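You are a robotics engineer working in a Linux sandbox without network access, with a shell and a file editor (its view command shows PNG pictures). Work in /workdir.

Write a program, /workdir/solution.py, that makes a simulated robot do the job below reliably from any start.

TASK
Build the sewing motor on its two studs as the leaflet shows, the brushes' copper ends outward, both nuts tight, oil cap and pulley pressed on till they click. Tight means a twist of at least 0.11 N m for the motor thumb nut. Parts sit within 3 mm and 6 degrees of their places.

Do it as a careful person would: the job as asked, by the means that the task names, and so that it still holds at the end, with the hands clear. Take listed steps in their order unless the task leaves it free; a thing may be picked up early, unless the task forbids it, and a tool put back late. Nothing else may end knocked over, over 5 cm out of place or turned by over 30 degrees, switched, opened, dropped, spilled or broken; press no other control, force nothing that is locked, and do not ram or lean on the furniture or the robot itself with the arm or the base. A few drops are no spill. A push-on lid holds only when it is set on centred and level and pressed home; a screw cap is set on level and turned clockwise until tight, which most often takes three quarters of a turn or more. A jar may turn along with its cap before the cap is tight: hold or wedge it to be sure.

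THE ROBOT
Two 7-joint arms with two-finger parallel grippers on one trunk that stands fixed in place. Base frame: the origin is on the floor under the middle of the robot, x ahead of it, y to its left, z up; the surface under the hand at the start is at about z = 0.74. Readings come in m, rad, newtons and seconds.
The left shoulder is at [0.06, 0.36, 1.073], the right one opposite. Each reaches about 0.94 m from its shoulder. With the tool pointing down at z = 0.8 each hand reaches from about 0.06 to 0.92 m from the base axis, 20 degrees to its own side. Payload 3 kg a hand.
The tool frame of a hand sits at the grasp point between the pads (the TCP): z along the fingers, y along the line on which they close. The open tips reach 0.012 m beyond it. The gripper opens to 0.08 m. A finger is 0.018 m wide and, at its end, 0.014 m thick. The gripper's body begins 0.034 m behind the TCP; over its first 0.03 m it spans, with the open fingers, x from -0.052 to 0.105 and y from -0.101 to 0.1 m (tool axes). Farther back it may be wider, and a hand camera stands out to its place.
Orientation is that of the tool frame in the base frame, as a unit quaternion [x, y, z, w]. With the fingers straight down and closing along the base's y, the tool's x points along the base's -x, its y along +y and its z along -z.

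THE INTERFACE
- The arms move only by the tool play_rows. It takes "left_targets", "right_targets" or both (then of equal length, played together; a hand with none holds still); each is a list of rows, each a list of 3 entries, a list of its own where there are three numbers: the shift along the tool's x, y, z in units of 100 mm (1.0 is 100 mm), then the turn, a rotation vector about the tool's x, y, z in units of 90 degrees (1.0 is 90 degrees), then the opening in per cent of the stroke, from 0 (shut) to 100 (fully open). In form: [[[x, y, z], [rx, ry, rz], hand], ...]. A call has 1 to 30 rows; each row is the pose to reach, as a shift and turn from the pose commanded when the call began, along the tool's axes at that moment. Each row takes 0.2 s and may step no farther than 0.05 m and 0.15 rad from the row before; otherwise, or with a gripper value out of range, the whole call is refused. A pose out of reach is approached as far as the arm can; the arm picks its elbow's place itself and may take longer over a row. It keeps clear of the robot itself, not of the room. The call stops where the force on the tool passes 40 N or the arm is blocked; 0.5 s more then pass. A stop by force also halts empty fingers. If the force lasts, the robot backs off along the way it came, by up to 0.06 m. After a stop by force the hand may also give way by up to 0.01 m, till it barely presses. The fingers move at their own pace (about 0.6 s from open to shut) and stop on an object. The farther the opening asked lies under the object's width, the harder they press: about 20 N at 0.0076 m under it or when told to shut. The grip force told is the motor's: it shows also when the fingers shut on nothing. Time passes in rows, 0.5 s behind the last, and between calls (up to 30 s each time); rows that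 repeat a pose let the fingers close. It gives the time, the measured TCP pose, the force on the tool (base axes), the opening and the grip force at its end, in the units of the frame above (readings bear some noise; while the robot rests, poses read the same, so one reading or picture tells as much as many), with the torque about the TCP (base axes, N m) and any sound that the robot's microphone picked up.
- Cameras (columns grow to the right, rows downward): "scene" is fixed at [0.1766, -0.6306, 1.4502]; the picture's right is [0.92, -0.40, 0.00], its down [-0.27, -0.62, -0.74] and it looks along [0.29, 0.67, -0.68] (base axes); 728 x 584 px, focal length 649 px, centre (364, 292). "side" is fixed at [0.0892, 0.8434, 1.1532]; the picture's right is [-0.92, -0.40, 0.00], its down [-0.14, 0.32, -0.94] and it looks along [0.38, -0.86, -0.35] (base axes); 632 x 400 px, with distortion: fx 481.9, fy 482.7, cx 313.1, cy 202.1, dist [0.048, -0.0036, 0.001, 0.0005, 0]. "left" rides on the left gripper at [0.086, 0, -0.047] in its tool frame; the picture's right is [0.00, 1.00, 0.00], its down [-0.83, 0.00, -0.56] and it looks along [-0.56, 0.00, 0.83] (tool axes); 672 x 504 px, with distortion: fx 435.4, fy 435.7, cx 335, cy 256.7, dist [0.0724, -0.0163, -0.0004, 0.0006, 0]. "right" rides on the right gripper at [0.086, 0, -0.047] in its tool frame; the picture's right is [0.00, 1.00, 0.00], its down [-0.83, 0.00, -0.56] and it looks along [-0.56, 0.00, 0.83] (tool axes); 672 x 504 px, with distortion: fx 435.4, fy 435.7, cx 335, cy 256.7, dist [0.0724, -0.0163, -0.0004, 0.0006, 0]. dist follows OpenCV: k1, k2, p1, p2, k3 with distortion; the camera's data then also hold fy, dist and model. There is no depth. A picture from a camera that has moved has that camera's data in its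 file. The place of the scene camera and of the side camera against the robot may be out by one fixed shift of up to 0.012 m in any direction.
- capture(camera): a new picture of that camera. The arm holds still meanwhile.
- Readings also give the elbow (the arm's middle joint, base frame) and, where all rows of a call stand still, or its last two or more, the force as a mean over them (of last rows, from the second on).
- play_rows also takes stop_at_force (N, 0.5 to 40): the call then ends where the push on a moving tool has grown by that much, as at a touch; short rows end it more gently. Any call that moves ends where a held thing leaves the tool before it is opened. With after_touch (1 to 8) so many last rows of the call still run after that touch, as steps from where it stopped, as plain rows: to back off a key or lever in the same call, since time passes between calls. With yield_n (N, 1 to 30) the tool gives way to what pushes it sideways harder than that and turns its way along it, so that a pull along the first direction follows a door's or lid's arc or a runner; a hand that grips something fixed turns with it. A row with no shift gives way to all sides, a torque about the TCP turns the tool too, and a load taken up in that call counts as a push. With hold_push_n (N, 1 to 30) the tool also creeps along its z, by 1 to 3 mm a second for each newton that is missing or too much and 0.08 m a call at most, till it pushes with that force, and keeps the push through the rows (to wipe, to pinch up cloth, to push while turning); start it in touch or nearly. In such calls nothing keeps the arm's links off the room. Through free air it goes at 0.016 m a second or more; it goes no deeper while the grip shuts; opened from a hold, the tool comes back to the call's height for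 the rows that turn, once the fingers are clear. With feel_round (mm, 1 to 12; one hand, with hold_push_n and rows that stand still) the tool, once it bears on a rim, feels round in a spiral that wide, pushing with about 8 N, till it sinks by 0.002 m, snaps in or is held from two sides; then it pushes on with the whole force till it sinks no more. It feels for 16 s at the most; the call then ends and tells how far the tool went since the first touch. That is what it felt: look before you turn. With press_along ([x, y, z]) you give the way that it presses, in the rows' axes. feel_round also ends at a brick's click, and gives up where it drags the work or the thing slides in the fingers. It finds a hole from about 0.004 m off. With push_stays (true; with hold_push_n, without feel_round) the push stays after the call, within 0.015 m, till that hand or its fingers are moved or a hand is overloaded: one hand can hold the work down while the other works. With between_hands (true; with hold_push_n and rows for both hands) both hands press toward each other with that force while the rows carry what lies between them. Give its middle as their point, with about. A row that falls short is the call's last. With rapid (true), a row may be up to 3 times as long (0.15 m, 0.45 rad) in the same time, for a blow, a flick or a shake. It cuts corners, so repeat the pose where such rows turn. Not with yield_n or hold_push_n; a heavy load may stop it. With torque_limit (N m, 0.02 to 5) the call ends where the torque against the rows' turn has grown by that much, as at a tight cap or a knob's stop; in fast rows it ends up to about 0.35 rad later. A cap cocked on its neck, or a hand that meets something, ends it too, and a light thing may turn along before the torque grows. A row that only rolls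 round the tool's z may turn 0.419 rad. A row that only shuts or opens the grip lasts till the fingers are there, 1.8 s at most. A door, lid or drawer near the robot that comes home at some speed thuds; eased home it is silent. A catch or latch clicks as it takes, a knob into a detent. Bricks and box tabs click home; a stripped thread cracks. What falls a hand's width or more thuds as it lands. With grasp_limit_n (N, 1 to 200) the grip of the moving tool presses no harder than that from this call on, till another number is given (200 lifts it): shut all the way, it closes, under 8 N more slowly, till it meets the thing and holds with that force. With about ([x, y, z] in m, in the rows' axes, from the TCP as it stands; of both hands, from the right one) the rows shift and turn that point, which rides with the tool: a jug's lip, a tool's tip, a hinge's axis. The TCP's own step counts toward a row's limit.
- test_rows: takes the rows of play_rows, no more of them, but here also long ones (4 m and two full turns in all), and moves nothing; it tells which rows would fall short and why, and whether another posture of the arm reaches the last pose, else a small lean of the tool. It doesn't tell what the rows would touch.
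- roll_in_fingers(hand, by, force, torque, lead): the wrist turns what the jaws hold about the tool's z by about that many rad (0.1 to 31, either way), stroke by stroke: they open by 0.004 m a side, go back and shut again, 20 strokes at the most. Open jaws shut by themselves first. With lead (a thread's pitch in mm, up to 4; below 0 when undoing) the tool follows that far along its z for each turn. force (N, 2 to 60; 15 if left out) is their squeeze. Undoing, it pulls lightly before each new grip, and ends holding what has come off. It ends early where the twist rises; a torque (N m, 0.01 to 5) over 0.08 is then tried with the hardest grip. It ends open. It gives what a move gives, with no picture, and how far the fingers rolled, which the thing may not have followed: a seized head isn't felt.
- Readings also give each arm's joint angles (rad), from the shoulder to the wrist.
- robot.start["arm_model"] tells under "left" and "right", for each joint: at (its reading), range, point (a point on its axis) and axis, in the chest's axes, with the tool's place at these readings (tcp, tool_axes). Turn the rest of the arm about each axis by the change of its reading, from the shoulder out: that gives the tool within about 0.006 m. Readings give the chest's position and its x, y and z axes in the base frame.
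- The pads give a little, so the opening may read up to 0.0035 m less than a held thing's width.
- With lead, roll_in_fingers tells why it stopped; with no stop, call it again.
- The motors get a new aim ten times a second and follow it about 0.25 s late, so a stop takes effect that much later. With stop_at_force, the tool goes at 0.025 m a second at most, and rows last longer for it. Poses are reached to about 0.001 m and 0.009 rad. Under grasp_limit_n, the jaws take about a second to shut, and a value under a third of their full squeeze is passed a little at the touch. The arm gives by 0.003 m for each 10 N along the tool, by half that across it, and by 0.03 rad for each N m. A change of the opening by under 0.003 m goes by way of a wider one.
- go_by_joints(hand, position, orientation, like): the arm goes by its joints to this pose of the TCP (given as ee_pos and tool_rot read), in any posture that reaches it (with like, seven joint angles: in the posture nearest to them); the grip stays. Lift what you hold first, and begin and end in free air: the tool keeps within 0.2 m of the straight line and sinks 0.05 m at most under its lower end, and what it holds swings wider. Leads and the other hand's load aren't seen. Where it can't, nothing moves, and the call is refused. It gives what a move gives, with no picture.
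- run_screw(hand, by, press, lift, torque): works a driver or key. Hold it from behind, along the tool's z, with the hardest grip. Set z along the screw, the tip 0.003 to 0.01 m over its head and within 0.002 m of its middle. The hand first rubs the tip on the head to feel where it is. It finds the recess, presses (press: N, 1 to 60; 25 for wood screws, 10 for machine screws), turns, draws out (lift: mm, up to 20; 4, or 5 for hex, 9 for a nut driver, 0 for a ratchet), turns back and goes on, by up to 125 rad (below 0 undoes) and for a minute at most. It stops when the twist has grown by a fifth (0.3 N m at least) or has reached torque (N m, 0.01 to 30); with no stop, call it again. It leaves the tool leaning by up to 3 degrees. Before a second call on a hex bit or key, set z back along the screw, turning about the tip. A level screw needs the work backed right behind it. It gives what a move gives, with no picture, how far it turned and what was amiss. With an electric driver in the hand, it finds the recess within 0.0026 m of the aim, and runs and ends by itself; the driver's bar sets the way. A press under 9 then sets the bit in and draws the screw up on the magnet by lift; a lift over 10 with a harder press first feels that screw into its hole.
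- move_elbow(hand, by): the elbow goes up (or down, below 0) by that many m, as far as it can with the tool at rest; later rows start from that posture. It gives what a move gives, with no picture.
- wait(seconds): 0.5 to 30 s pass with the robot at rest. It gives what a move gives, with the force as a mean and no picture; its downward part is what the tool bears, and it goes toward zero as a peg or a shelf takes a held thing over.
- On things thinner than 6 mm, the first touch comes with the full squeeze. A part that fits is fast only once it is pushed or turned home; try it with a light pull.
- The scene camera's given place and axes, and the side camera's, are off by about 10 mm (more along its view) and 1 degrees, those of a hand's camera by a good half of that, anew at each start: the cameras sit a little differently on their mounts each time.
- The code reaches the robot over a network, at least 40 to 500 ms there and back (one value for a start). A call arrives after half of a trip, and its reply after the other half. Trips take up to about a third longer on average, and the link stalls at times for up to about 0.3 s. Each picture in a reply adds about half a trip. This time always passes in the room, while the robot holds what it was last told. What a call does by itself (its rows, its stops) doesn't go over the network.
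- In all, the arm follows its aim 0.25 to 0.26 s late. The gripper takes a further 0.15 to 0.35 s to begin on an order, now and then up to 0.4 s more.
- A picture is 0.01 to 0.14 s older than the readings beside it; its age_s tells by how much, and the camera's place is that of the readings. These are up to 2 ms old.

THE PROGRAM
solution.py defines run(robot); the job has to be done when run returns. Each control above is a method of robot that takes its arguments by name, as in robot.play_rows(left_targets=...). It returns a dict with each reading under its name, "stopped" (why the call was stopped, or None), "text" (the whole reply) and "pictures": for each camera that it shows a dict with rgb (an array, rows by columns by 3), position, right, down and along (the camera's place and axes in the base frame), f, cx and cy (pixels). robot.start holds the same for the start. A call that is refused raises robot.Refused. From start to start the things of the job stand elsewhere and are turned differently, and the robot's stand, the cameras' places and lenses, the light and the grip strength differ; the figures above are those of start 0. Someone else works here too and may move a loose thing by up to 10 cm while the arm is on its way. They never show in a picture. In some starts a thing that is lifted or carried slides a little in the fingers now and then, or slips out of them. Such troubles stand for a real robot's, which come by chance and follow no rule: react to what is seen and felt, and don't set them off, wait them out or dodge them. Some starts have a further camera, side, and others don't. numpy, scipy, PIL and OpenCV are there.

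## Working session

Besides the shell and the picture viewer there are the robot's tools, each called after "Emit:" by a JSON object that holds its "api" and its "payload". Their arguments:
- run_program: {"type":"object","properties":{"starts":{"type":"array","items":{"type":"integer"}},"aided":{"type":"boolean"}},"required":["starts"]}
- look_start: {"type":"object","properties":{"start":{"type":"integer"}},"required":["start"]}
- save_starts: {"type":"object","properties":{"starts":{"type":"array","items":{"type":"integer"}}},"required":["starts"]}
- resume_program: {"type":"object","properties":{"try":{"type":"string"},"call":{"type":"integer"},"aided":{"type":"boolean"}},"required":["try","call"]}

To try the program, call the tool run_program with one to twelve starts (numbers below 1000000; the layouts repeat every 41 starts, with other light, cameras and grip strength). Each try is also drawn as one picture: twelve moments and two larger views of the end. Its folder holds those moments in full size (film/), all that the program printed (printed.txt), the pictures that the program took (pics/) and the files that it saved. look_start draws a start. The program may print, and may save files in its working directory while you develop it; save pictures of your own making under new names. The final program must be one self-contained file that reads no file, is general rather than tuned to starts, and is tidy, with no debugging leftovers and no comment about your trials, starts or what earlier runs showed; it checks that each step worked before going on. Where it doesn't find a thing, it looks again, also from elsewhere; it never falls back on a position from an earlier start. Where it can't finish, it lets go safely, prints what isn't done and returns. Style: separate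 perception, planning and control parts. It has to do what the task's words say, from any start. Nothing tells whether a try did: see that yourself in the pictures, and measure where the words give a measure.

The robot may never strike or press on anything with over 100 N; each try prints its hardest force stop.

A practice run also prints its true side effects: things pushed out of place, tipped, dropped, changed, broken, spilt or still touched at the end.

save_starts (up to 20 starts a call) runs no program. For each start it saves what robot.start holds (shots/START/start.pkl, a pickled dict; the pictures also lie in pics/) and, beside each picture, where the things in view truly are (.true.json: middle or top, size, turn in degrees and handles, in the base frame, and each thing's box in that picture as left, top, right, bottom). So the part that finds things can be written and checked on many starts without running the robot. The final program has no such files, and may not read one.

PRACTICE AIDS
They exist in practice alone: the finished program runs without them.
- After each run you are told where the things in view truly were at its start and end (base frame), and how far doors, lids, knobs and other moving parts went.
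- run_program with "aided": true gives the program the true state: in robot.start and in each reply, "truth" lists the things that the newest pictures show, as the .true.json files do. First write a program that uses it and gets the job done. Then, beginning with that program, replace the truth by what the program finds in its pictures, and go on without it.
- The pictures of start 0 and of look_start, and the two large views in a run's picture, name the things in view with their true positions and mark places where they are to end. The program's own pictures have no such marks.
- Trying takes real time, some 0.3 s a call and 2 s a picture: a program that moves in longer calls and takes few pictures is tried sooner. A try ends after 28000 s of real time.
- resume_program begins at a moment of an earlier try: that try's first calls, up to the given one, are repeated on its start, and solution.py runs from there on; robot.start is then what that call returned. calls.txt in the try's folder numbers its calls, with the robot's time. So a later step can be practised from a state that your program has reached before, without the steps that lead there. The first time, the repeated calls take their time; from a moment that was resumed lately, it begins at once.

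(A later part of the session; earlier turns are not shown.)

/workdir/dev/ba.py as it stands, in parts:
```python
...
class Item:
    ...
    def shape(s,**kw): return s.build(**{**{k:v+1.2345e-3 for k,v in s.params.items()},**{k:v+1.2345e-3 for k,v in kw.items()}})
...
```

Emit:
{"api": "run_program", "payload": {"starts": [41,42,43,44], "aided": true}}

```text
start 41: the program ran to its end; ended at 159 s after 106 calls; force stops 0; side effects: none; picture: runs/018_start41/film.png
truly, at the start (base frame, m): lower end shield middle [0.434, 0.063, 0.825], turned 60.0 degrees; bearing bush middle [0.33, 0.176, 0.759], turned 177.0 degrees; felt oil wick middle [0.38, 0.226, 0.761], turned -90.0 degrees; bearing bush middle [0.493, -0.333, 0.759], turned 28.0 degrees; felt oil wick middle [0.38, -0.146, 0.761], turned -90.0 degrees; brush plate middle [0.414, 0.423, 0.76], turned -178.0 degrees; carbon brush middle [0.574, 0.054, 0.758], turned -53.0 degrees; carbon brush middle [0.586, 0.289, 0.758], turned 24.0 degrees; field stack middle [0.341, 0.341, 0.776], turned 170.0 degrees; armature middle [0.467, 0.315, 0.769], turned 1.0 degrees; cooling fan middle [0.46, -0.085, 0.762], turned -90.0 degrees; thrust washer middle [0.46, -0.155, 0.763], turned -90.0 degrees; upper end shield middle [0.309, -0.237, 0.761], turned 90.0 degrees; stud sleeve middle [0.38, -0.21, 0.761], turned -90.0 degrees; stud sleeve middle [0.38, -0.27, 0.761], turned -90.0 degrees; oil cap middle [0.323, -0.142, 0.757], turned -38.0 degrees
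truly, at the end (base frame, m): lower end shield middle [0.434, 0.063, 0.825], turned 60.0 degrees; bearing bush middle [0.33, 0.176, 0.759], turned 177.0 degrees; felt oil wick middle [0.38, 0.226, 0.761], turned -90.0 degrees; bearing bush middle [0.493, -0.333, 0.759], turned 28.0 degrees; felt oil wick middle [0.38, -0.146, 0.761], turned -90.0 degrees; brush plate middle [0.414, 0.423, 0.76], turned -178.0 degrees; carbon brush middle [0.574, 0.054, 0.758], turned -53.0 degrees; carbon brush middle [0.586, 0.289, 0.758], turned 24.0 degrees; field stack middle [0.341, 0.341, 0.776], turned 170.0 degrees; armature middle [0.467, 0.315, 0.769], turned 1.0 degrees; cooling fan middle [0.46, -0.085, 0.762], turned -90.0 degrees; thrust washer middle [0.46, -0.155, 0.763], turned -90.0 degrees; upper end shield middle [0.309, -0.237, 0.761], turned 90.0 degrees; stud sleeve middle [0.38, -0.21, 0.761], turned -90.0 degrees; stud sleeve middle [0.38, -0.27, 0.761], turned -90.0 degrees; oil cap middle [0.323, -0.142, 0.757], turned -38.0 degrees
near the left arm refused a move: it found no way there; nothing moved
29 183 s real; cpu 11

start 42: the program ran to its end; ended at 165 s after 101 calls; force stops 0; side effects: none; picture: runs/018_start42/film.png
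truly, at the start (base frame, m): lower end shield middle [0.615, 0.039, 0.825], turned -105.0 degrees; bearing bush middle [0.435, 0.208, 0.759], turned 88.0 degrees; felt oil wick middle [0.48, 0.226, 0.761], turned -90.0 degrees; bearing bush middle [0.541, 0.133, 0.759], turned 129.0 degrees; felt oil wick middle [0.48, -0.146, 0.761], turned -90.0 degrees; brush plate middle [0.575, 0.381, 0.76], turned 105.0 degrees; carbon brush middle [0.696, 0.088, 0.758], turned -107.0 degrees; carbon brush middle [0.553, 0.201, 0.758], turned 12.0 degrees; field stack middle [0.465, 0.415, 0.776], turned 162.0 degrees; armature middle [0.48, 0.171, 0.769], turned -111.0 degrees; cooling fan middle [0.56, -0.085, 0.762], turned -90.0 degrees; thrust washer middle [0.56, -0.155, 0.763], turned -90.0 degrees; upper end shield middle [0.65, -0.18, 0.764], turned -168.0 degrees; stud sleeve middle [0.48, -0.21, 0.761], turned -90.0 degrees; stud sleeve middle [0.48, -0.27, 0.761], turned -90.0 degrees; oil cap middle [0.455, 0.1, 0.757], turned -1.0 degrees
truly, at the end (base frame, m): lower end shield middle [0.615, 0.039, 0.825], turned -105.0 degrees; bearing bush middle [0.435, 0.208, 0.759], turned 88.0 degrees; felt oil wick middle [0.48, 0.226, 0.761], turned -90.0 degrees; bearing bush middle [0.541, 0.133, 0.759], turned 129.0 degrees; felt oil wick middle [0.48, -0.146, 0.761], turned -90.0 degrees; brush plate middle [0.575, 0.381, 0.76], turned 105.0 degrees; carbon brush middle [0.696, 0.088, 0.758], turned -107.0 degrees; carbon brush middle [0.553, 0.201, 0.758], turned 12.0 degrees; field stack middle [0.465, 0.415, 0.776], turned 162.0 degrees; armature middle [0.48, 0.171, 0.769], turned -111.0 degrees; cooling fan middle [0.56, -0.085, 0.762], turned -90.0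 degrees; thrust washer middle [0.56, -0.155, 0.763], turned -90.0 degrees; upper end shield middle [0.65, -0.18, 0.764], turned -168.0 degrees; stud sleeve middle [0.48, -0.21, 0.761], turned -90.0 degrees; stud sleeve middle [0.48, -0.27, 0.761], turned -90.0 degrees; oil cap middle [0.455, 0.1, 0.757], turned -1.0 degrees
29 186 s real; cpu 10

start 43: the program ran to its end; ended at 193 s after 116 calls; force stops 0; side effects: none; picture: runs/018_start43/film.png
truly, at the start (base frame, m): lower end shield middle [0.53, 0.034, 0.825], turned -86.0 degrees; bearing bush middle [0.242, -0.029, 0.747], turned 160.0 degrees; felt oil wick middle [0.33, 0.176, 0.761], turned -90.0 degrees; bearing bush middle [0.332, -0.044, 0.759], turned 73.0 degrees; felt oil wick middle [0.33, -0.196, 0.761], turned -90.0 degrees; brush plate middle [0.334, 0.037, 0.76], turned 54.0 degrees; carbon brush middle [0.404, 0.105, 0.758], turned 34.0 degrees; carbon brush middle [0.441, 0.061, 0.758], turned 46.0 degrees; field stack middle [0.545, 0.274, 0.776], turned 18.0 degrees; armature middle [0.384, 0.226, 0.769], turned -111.0 degrees; cooling fan middle [0.41, -0.135, 0.762], turned -90.0 degrees; thrust washer middle [0.41, -0.205, 0.763], turned -90.0 degrees; upper end shield middle [0.595, -0.342, 0.76], turned 85.0 degrees; stud sleeve middle [0.33, -0.26, 0.761], turned -90.0 degrees; stud sleeve middle [0.33, -0.32, 0.761], turned -90.0 degrees; oil cap middle [0.329, -0.393, 0.757], turned 8.0 degrees
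truly, at the end (base frame, m): lower end shield middle [0.53, 0.034, 0.825], turned -86.0 degrees; bearing bush middle [0.242, -0.029, 0.747], turned 160.0 degrees; felt oil wick middle [0.33, 0.176, 0.761], turned -90.0 degrees; bearing bush middle [0.332, -0.044, 0.759], turned 73.0 degrees; felt oil wick middle [0.33, -0.196, 0.761], turned -90.0 degrees; brush plate middle [0.334, 0.037, 0.76], turned 54.0 degrees; carbon brush middle [0.404, 0.105, 0.758], turned 34.0 degrees; carbon brush middle [0.441, 0.061, 0.758], turned 46.0 degrees; field stack middle [0.485, 0.33, 0.776], turned 8.0 degrees; armature middle [0.384, 0.226, 0.769], turned -111.0 degrees; cooling fan middle [0.41, -0.135, 0.762], turned -90.0 degrees; thrust washer middle [0.41, -0.205, 0.763], turned -90.0 degrees; upper end shield middle [0.595, -0.342, 0.76], turned 85.0 degrees; stud sleeve middle [0.33, -0.26, 0.761], turned -90.0 degrees; stud sleeve middle [0.33, -0.32, 0.761], turned -90.0 degrees; oil cap middle [0.329, -0.393, 0.757], turned 8.0 degrees
32 225 s real; cpu 12

start 44: the program ran to its end; ended at 204 s after 125 calls; force stops 0; side effects: none; picture: runs/018_start44/film.png
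truly, at the start (base frame, m): lower end shield middle [0.336, -0.004, 0.825], turned -16.0 degrees; bearing bush middle [0.284, -0.113, 0.759], turned 43.0 degrees; felt oil wick middle [0.33, 0.176, 0.761], turned -90.0 degrees; bearing bush middle [0.471, 0.171, 0.759], turned 29.0 degrees; felt oil wick middle [0.33, -0.196, 0.761], turned -90.0 degrees; brush plate middle [0.445, 0.346, 0.76], turned -95.0 degrees; carbon brush middle [0.243, 0.169, 0.746], turned 103.0 degrees; carbon brush middle [0.543, 0.045, 0.758], turned -9.0 degrees; field stack middle [0.482, -0.026, 0.776], turned 72.0 degrees; armature middle [0.519, 0.31, 0.77], turned -96.0 degrees; cooling fan middle [0.41, -0.135, 0.762], turned -90.0 degrees; thrust washer middle [0.41, -0.205, 0.763], turned -90.0 degrees; upper end shield middle [0.528, -0.14, 0.764], turned 95.0 degrees; stud sleeve middle [0.33, -0.26, 0.761], turned -90.0 degrees; stud sleeve middle [0.33, -0.32, 0.761], turned -90.0 degrees; oil cap middle [0.254, -0.34, 0.751], turned -69.0 degrees
truly, at the end (base frame, m): lower end shield middle [0.336, -0.004, 0.825], turned -16.0 degrees; bearing bush middle [0.284, -0.113, 0.759], turned 43.0 degrees; felt oil wick middle [0.33, 0.176, 0.761], turned -90.0 degrees; bearing bush middle [0.471, 0.171, 0.759], turned 29.0 degrees; felt oil wick middle [0.33, -0.196, 0.761], turned -90.0 degrees; brush plate middle [0.445, 0.346, 0.76], turned -95.0 degrees; carbon brush middle [0.243, 0.169, 0.746], turned 103.0 degrees; carbon brush middle [0.543, 0.045, 0.758], turned -9.0 degrees; field stack middle [0.439, -0.075, 0.776], turned 73.0 degrees; armature middle [0.519, 0.31, 0.77], turned -96.0 degrees; cooling fan middle [0.41, -0.135, 0.762], turned -90.0 degrees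; thrust washer middle [0.41, -0.205, 0.763], turned -90.0 degrees; upper end shield middle [0.528, -0.14, 0.764], turned 95.0 degrees; stud sleeve middle [0.33, -0.26, 0.761], turned -90.0 degrees; stud sleeve middle [0.33, -0.32, 0.761], turned -90.0 degrees; oil cap middle [0.254, -0.34, 0.751], turned -69.0 degrees
near the right arm didn't get there (out of reach)
32 240 s real; cpu 13
```

```bash
cd /workdir; cat dev/shapes0.py; cat dev/sh.py; cat dev/mont.py; cat > dev/dat.py <<'E'
import pickle,glob,cv2,numpy as np
def load(s):
    d=sorted(glob.glob(f'/workdir/runs/*_start{s}/data.pkl'))[-1]
    D=pickle.load(open(d,'rb'))
    for c in D: c['rgb']=cv2.imdecode(c['rgb'],1)
    return D
def sheet(ims,cols,scale=1.0,out='/tmp/m.png'):
    ims=[cv2.resize(i,None,fx=scale,fy=scale,interpolation=cv2.INTER_AREA if scale<1 else cv2.INTER_CUBIC) for i in ims]
    h=max(i.shape[0] for i in ims); w=max(i.shape[1] for i in ims)
    S=np.zeros((h*-(-len(ims)//cols),w*cols,3),np.uint8)
    for k,i in enumerate(ims): S[k//cols*h:k//cols*h+i.shape[0],k%cols*w:k%cols*w+i.shape[1]]=i if i.ndim==3 else i[...,None]
    cv2.imwrite(out,S[...,::-1])
E
python -c "
import sys; sys.path.insert(0,'dev')
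from dat import *
D=load(44); print([(c['tag'],c['hand'][0]) for c in D]); sheet([c['rgb'] for c in D],6,0.48)
print(D[0].keys()); print(D[-1]['truth'][:3])
"
```

```text
STUD=27.0
def tube(ro,ri,h,c=0.0):
    return Lathe([(ri,0),(ro,0),(ro,h-c),(ro-c,h),(ri,h)] if c else [(ri,0),(ro,0),(ro,h),(ri,h)])
def base(hp=18,hf=26,hc=34,gap=19,rp=8.3,dp=6,st=27,rs=2.5,top=146,R=34,W=27):
    return Shape(Block((-55,55),(-45,45),(0,hp)),Block((-35,35),(-W,W),(hp,hf),R,[(0,0,rp,dp)]),
      Block((gap,35),(-W,W),(hf,hc),R),Block((-35,-gap),(-W,W),(hf,hc),R),
      *[Lathe([(0,hc),(rs,hc),(rs,top-1,0),(rs-0.8,top),(0,top)],(s*st,0)) for s in (1,-1)])
class Lines:
    def __init__(s,*ls): s.e=[line_edge(a,b,0.4) for a,b in ls]
    def edges(s,eye): return s.e
    def inside(s,P): return np.zeros(len(P),bool)
def fingers(w,xs=8.8,yb=9.5,yo=14.5,zt=11.4,xo=8.8,sb=0.0,so=0.0):
    h=w/2; L=[]
    for s in (1,-1):
        L+=[([8,s*(h+2),zt],[8,s*(h+8),zt]),([xs,s*(h+yb+sb),-2],[xs,s*(h+yb),8]),([xo,s*(h+yo+so),-2],[xo,s*(h+yo),8])]
    return Shape(Lines(*L))
def base2(lx=55,ly=45,hp=20,hf=30,hc=40,gap=19.3,rp=8.5,dp=6,st=27,rs=2.5,top=146,R=34,W=27,z0=0.3):
    return Shape(Block((-lx,lx),(-ly,ly),(z0,hp)),Block((-35,35),(-W,W),(hp,hf),R,[(0,0,rp,dp)]),
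      Block((gap,35),(-W,W),(hf,hc),R),Block((-35,-gap),(-W,W),(hf,hc),R),
      *[Lathe([(0,hc),(rs,hc),(rs,top-1.2,0),(rs-0.8,top),(0,top)],(s*st,0)) for s in (1,-1)])
def plate(R=34,W=27,hf=4,h=16,gap=19,rb=9,rh=3.2,st=26.5,xi=3.3,xo=5.3,hh=8,y0=11.5,y1=25.5,y2=27,y3=10):
    s=[Block((-35,35),(-W,W),(0,hf),R,[(0,0,rb,hf)])]
    for k in (1,-1):
        s+=[Block(sorted((k*gap,k*35)),(-W,W),(hf,h),R,[(k*st,0,rh,h)])]
        s+=[Block(sorted((j*xi,j*xo)),sorted((k*y0,k*y2)),(hf,hh)) for j in(1,-1)]
        s+=[Block((-xi,xi),sorted((k*y1,k*y2)),(hf,hh)),Block((-xi,xi),sorted((k*y3,k*y0)),(hf,hh))]
    return Shape(*s)
def field(R=33.5,W=27,h=44,rb=18,rh=3.2,st=26.5):
    return Shape(Block((-35,35),(-W,W),(0,h),R,[(0,0,rb,h),(st,0,rh,h),(-st,0,rh,h)]))
def shield(R=34,W=27,h=25,t=7,gap=21,rb=8.5,rh=3.2,st=26.5):
    return Shape(Block((-35,35),(-W,W),(h-t,h),R,[(0,0,rb,t),(st,0,rh,t),(-st,0,rh,t)]),Block((gap,35),(-W,W),(0,h-t),R),Block((-35,-gap),(-W,W),(0,h-t),R))
def armature(rs=3,z1=12,z2=18,z3=30,z4=37,z5=68,z6=76,z7=79,rc=7.5,rb=17,L=122):
    return Shape(Lathe([(0,0),(1.5,0),(rs,2,0),(rs,z1),(4.5,z1),(rc-1,z2),(rc,z2+1,0),(rc,z3),(14,z3+3,0),(rb,z4),(rb,z5),(14,z6-3,0),(5,z6),(5,z7),(rs,z7),(rs,L-2,0),(1.5,L),(0,L)]))
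def brush(w=3,l0=-8,l1=5.5,l2=8,h=12,lc=-5.5): return Shape(Block((-w,w),(l0,lc),(0,h)),Block((-w,w),(lc,l1),(0,h)),Block((-w,w),(l1,l2),(3,h)))
def bush(ro=8,h=14,c=1,ri=3.3,rc=5): return Shape(Lathe([(ri,0),(ro-c,0),(ro,c),(ro,h-c),(ro-c,h),(rc,h),(ri,h-(rc-ri))]))
def cap(ro=17,h=10,c=1,ri=4): return Shape(Lathe([(ro-1,0),(ro,0),(ro,h-c),(ro-c,h),(ri,h),(ri,h-1),(ro-1,h-1)]))
def pulley(ro=11,h=15,c=1,t=3,rg=7): return Shape(Lathe([(0,0),(ro,0),(ro,2),(rg,h/2-1),(rg,h/2+0.1,0),(ro,h-t),(ro,h-c),(ro-c,h),(0,h)]))
def nut(ro=9,h=13,hb=5,ri=2.7,rn=6): return Shape(Lathe([(ri,0),(rn,0),(rn,hb),(ro,hb),(ro,h),(ri,h)]))
def fan(ro=19,t=1.5,rh=6.5,h=9,ri=3.4): return Shape(Lathe([(ri,0),(ro,0),(ro,t),(rh,t),(rh,h),(ri,h)]))
def tub(ro,ri,h,c=0.6): return Shape(tube(ro,ri,h,c))
import sys,pickle,numpy as np
sys.path.insert(0,'/workdir/dev')
from mont import mont
o=pickle.load(open(sys.argv[1]+'/looks.pkl','rb'))
ks=sys.argv[4:] or list(o)
ims=[(255*(o[k]['rgb']/255.)**0.7).astype(np.uint8) for k in ks]
mont(ims,int(sys.argv[2]),labels=ks,scale=float(sys.argv[3]))
import numpy as np, cv2
def mont(ims,cols,path='/tmp/m.png',labels=None,scale=1.0):
    ims=[cv2.resize(i,None,fx=scale,fy=scale,interpolation=cv2.INTER_AREA if scale<1 else cv2.INTER_CUBIC) if scale!=1 else i.copy() for i in ims]
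    h=max(i.shape[0] for i in ims); w=max(i.shape[1] for i in ims)
    rows=(len(ims)+cols-1)//cols
    W=np.zeros((rows*h,cols*w,3),np.uint8)
    for k,i in enumerate(ims):
        i=np.ascontiguousarray(i if i.ndim==3 else np.dstack([i]*3))
        if labels: cv2.putText(i,str(labels[k]),(4,14),0,0.45,(255,255,0),1,cv2.LINE_AA)
        W[(k//cols)*h:(k//cols)*h+i.shape[0],(k%cols)*w:(k%cols)*w+i.shape[1]]=i
    cv2.imwrite(path,W[...,::-1])
[('high', 'l'), ('high', 'r'), ('mid', 'l'), ('mid', 'l'), ('mid', 'l'), ('mid', 'l'), ('base', 'l'), ('base', 'l'), ('base', 'l'), ('base', 'l'), ('near', 'l'), ('near', 'l'), ('near', 'l'), ('near', 'l'), ('near', 'l'), ('near', 'l'), ('near', 'l'), ('mid', 'r'), ('mid', 'r'), ('mid', 'r'), ('mid', 'r'), ('base', 'r'), ('base', 'r'), ('base', 'r'), ('base', 'r'), ('near', 'r'), ('near', 'r'), ('near', 'r'), ('near', 'r'), ('near', 'r'), ('near', 'r'), ('near', 'r')]
dict_keys(['position', 'right', 'down', 'along', 'f', 'cx', 'cy', 'fy', 'dist', 'model', 'age_s', 'rgb', 'tcp', 'aim', 'hand', 'width', 'tag', 'truth'])
[{'name': 'lower end shield', 'centre': [0.336, -0.004, 0.825], 'size': [0.11, 0.09, 0.146], 'yaw': -16.0, 'tilt': 0, 'foot_top_z': [0.752, 0.898]}, {'name': 'bearing bush', 'centre': [0.284, -0.113, 0.759], 'size': [0.016, 0.016, 0.014], 'yaw': 43.0, 'tilt': 0, 'foot_top_z': [0.752, 0.766]}, {'name': 'felt oil wick', 'centre': [0.33, 0.176, 0.761], 'size': [0.028, 0.028, 0.007], 'yaw': -90.0, 'tilt': 0, 'foot_top_z': [0.758, 0.765]}]
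```

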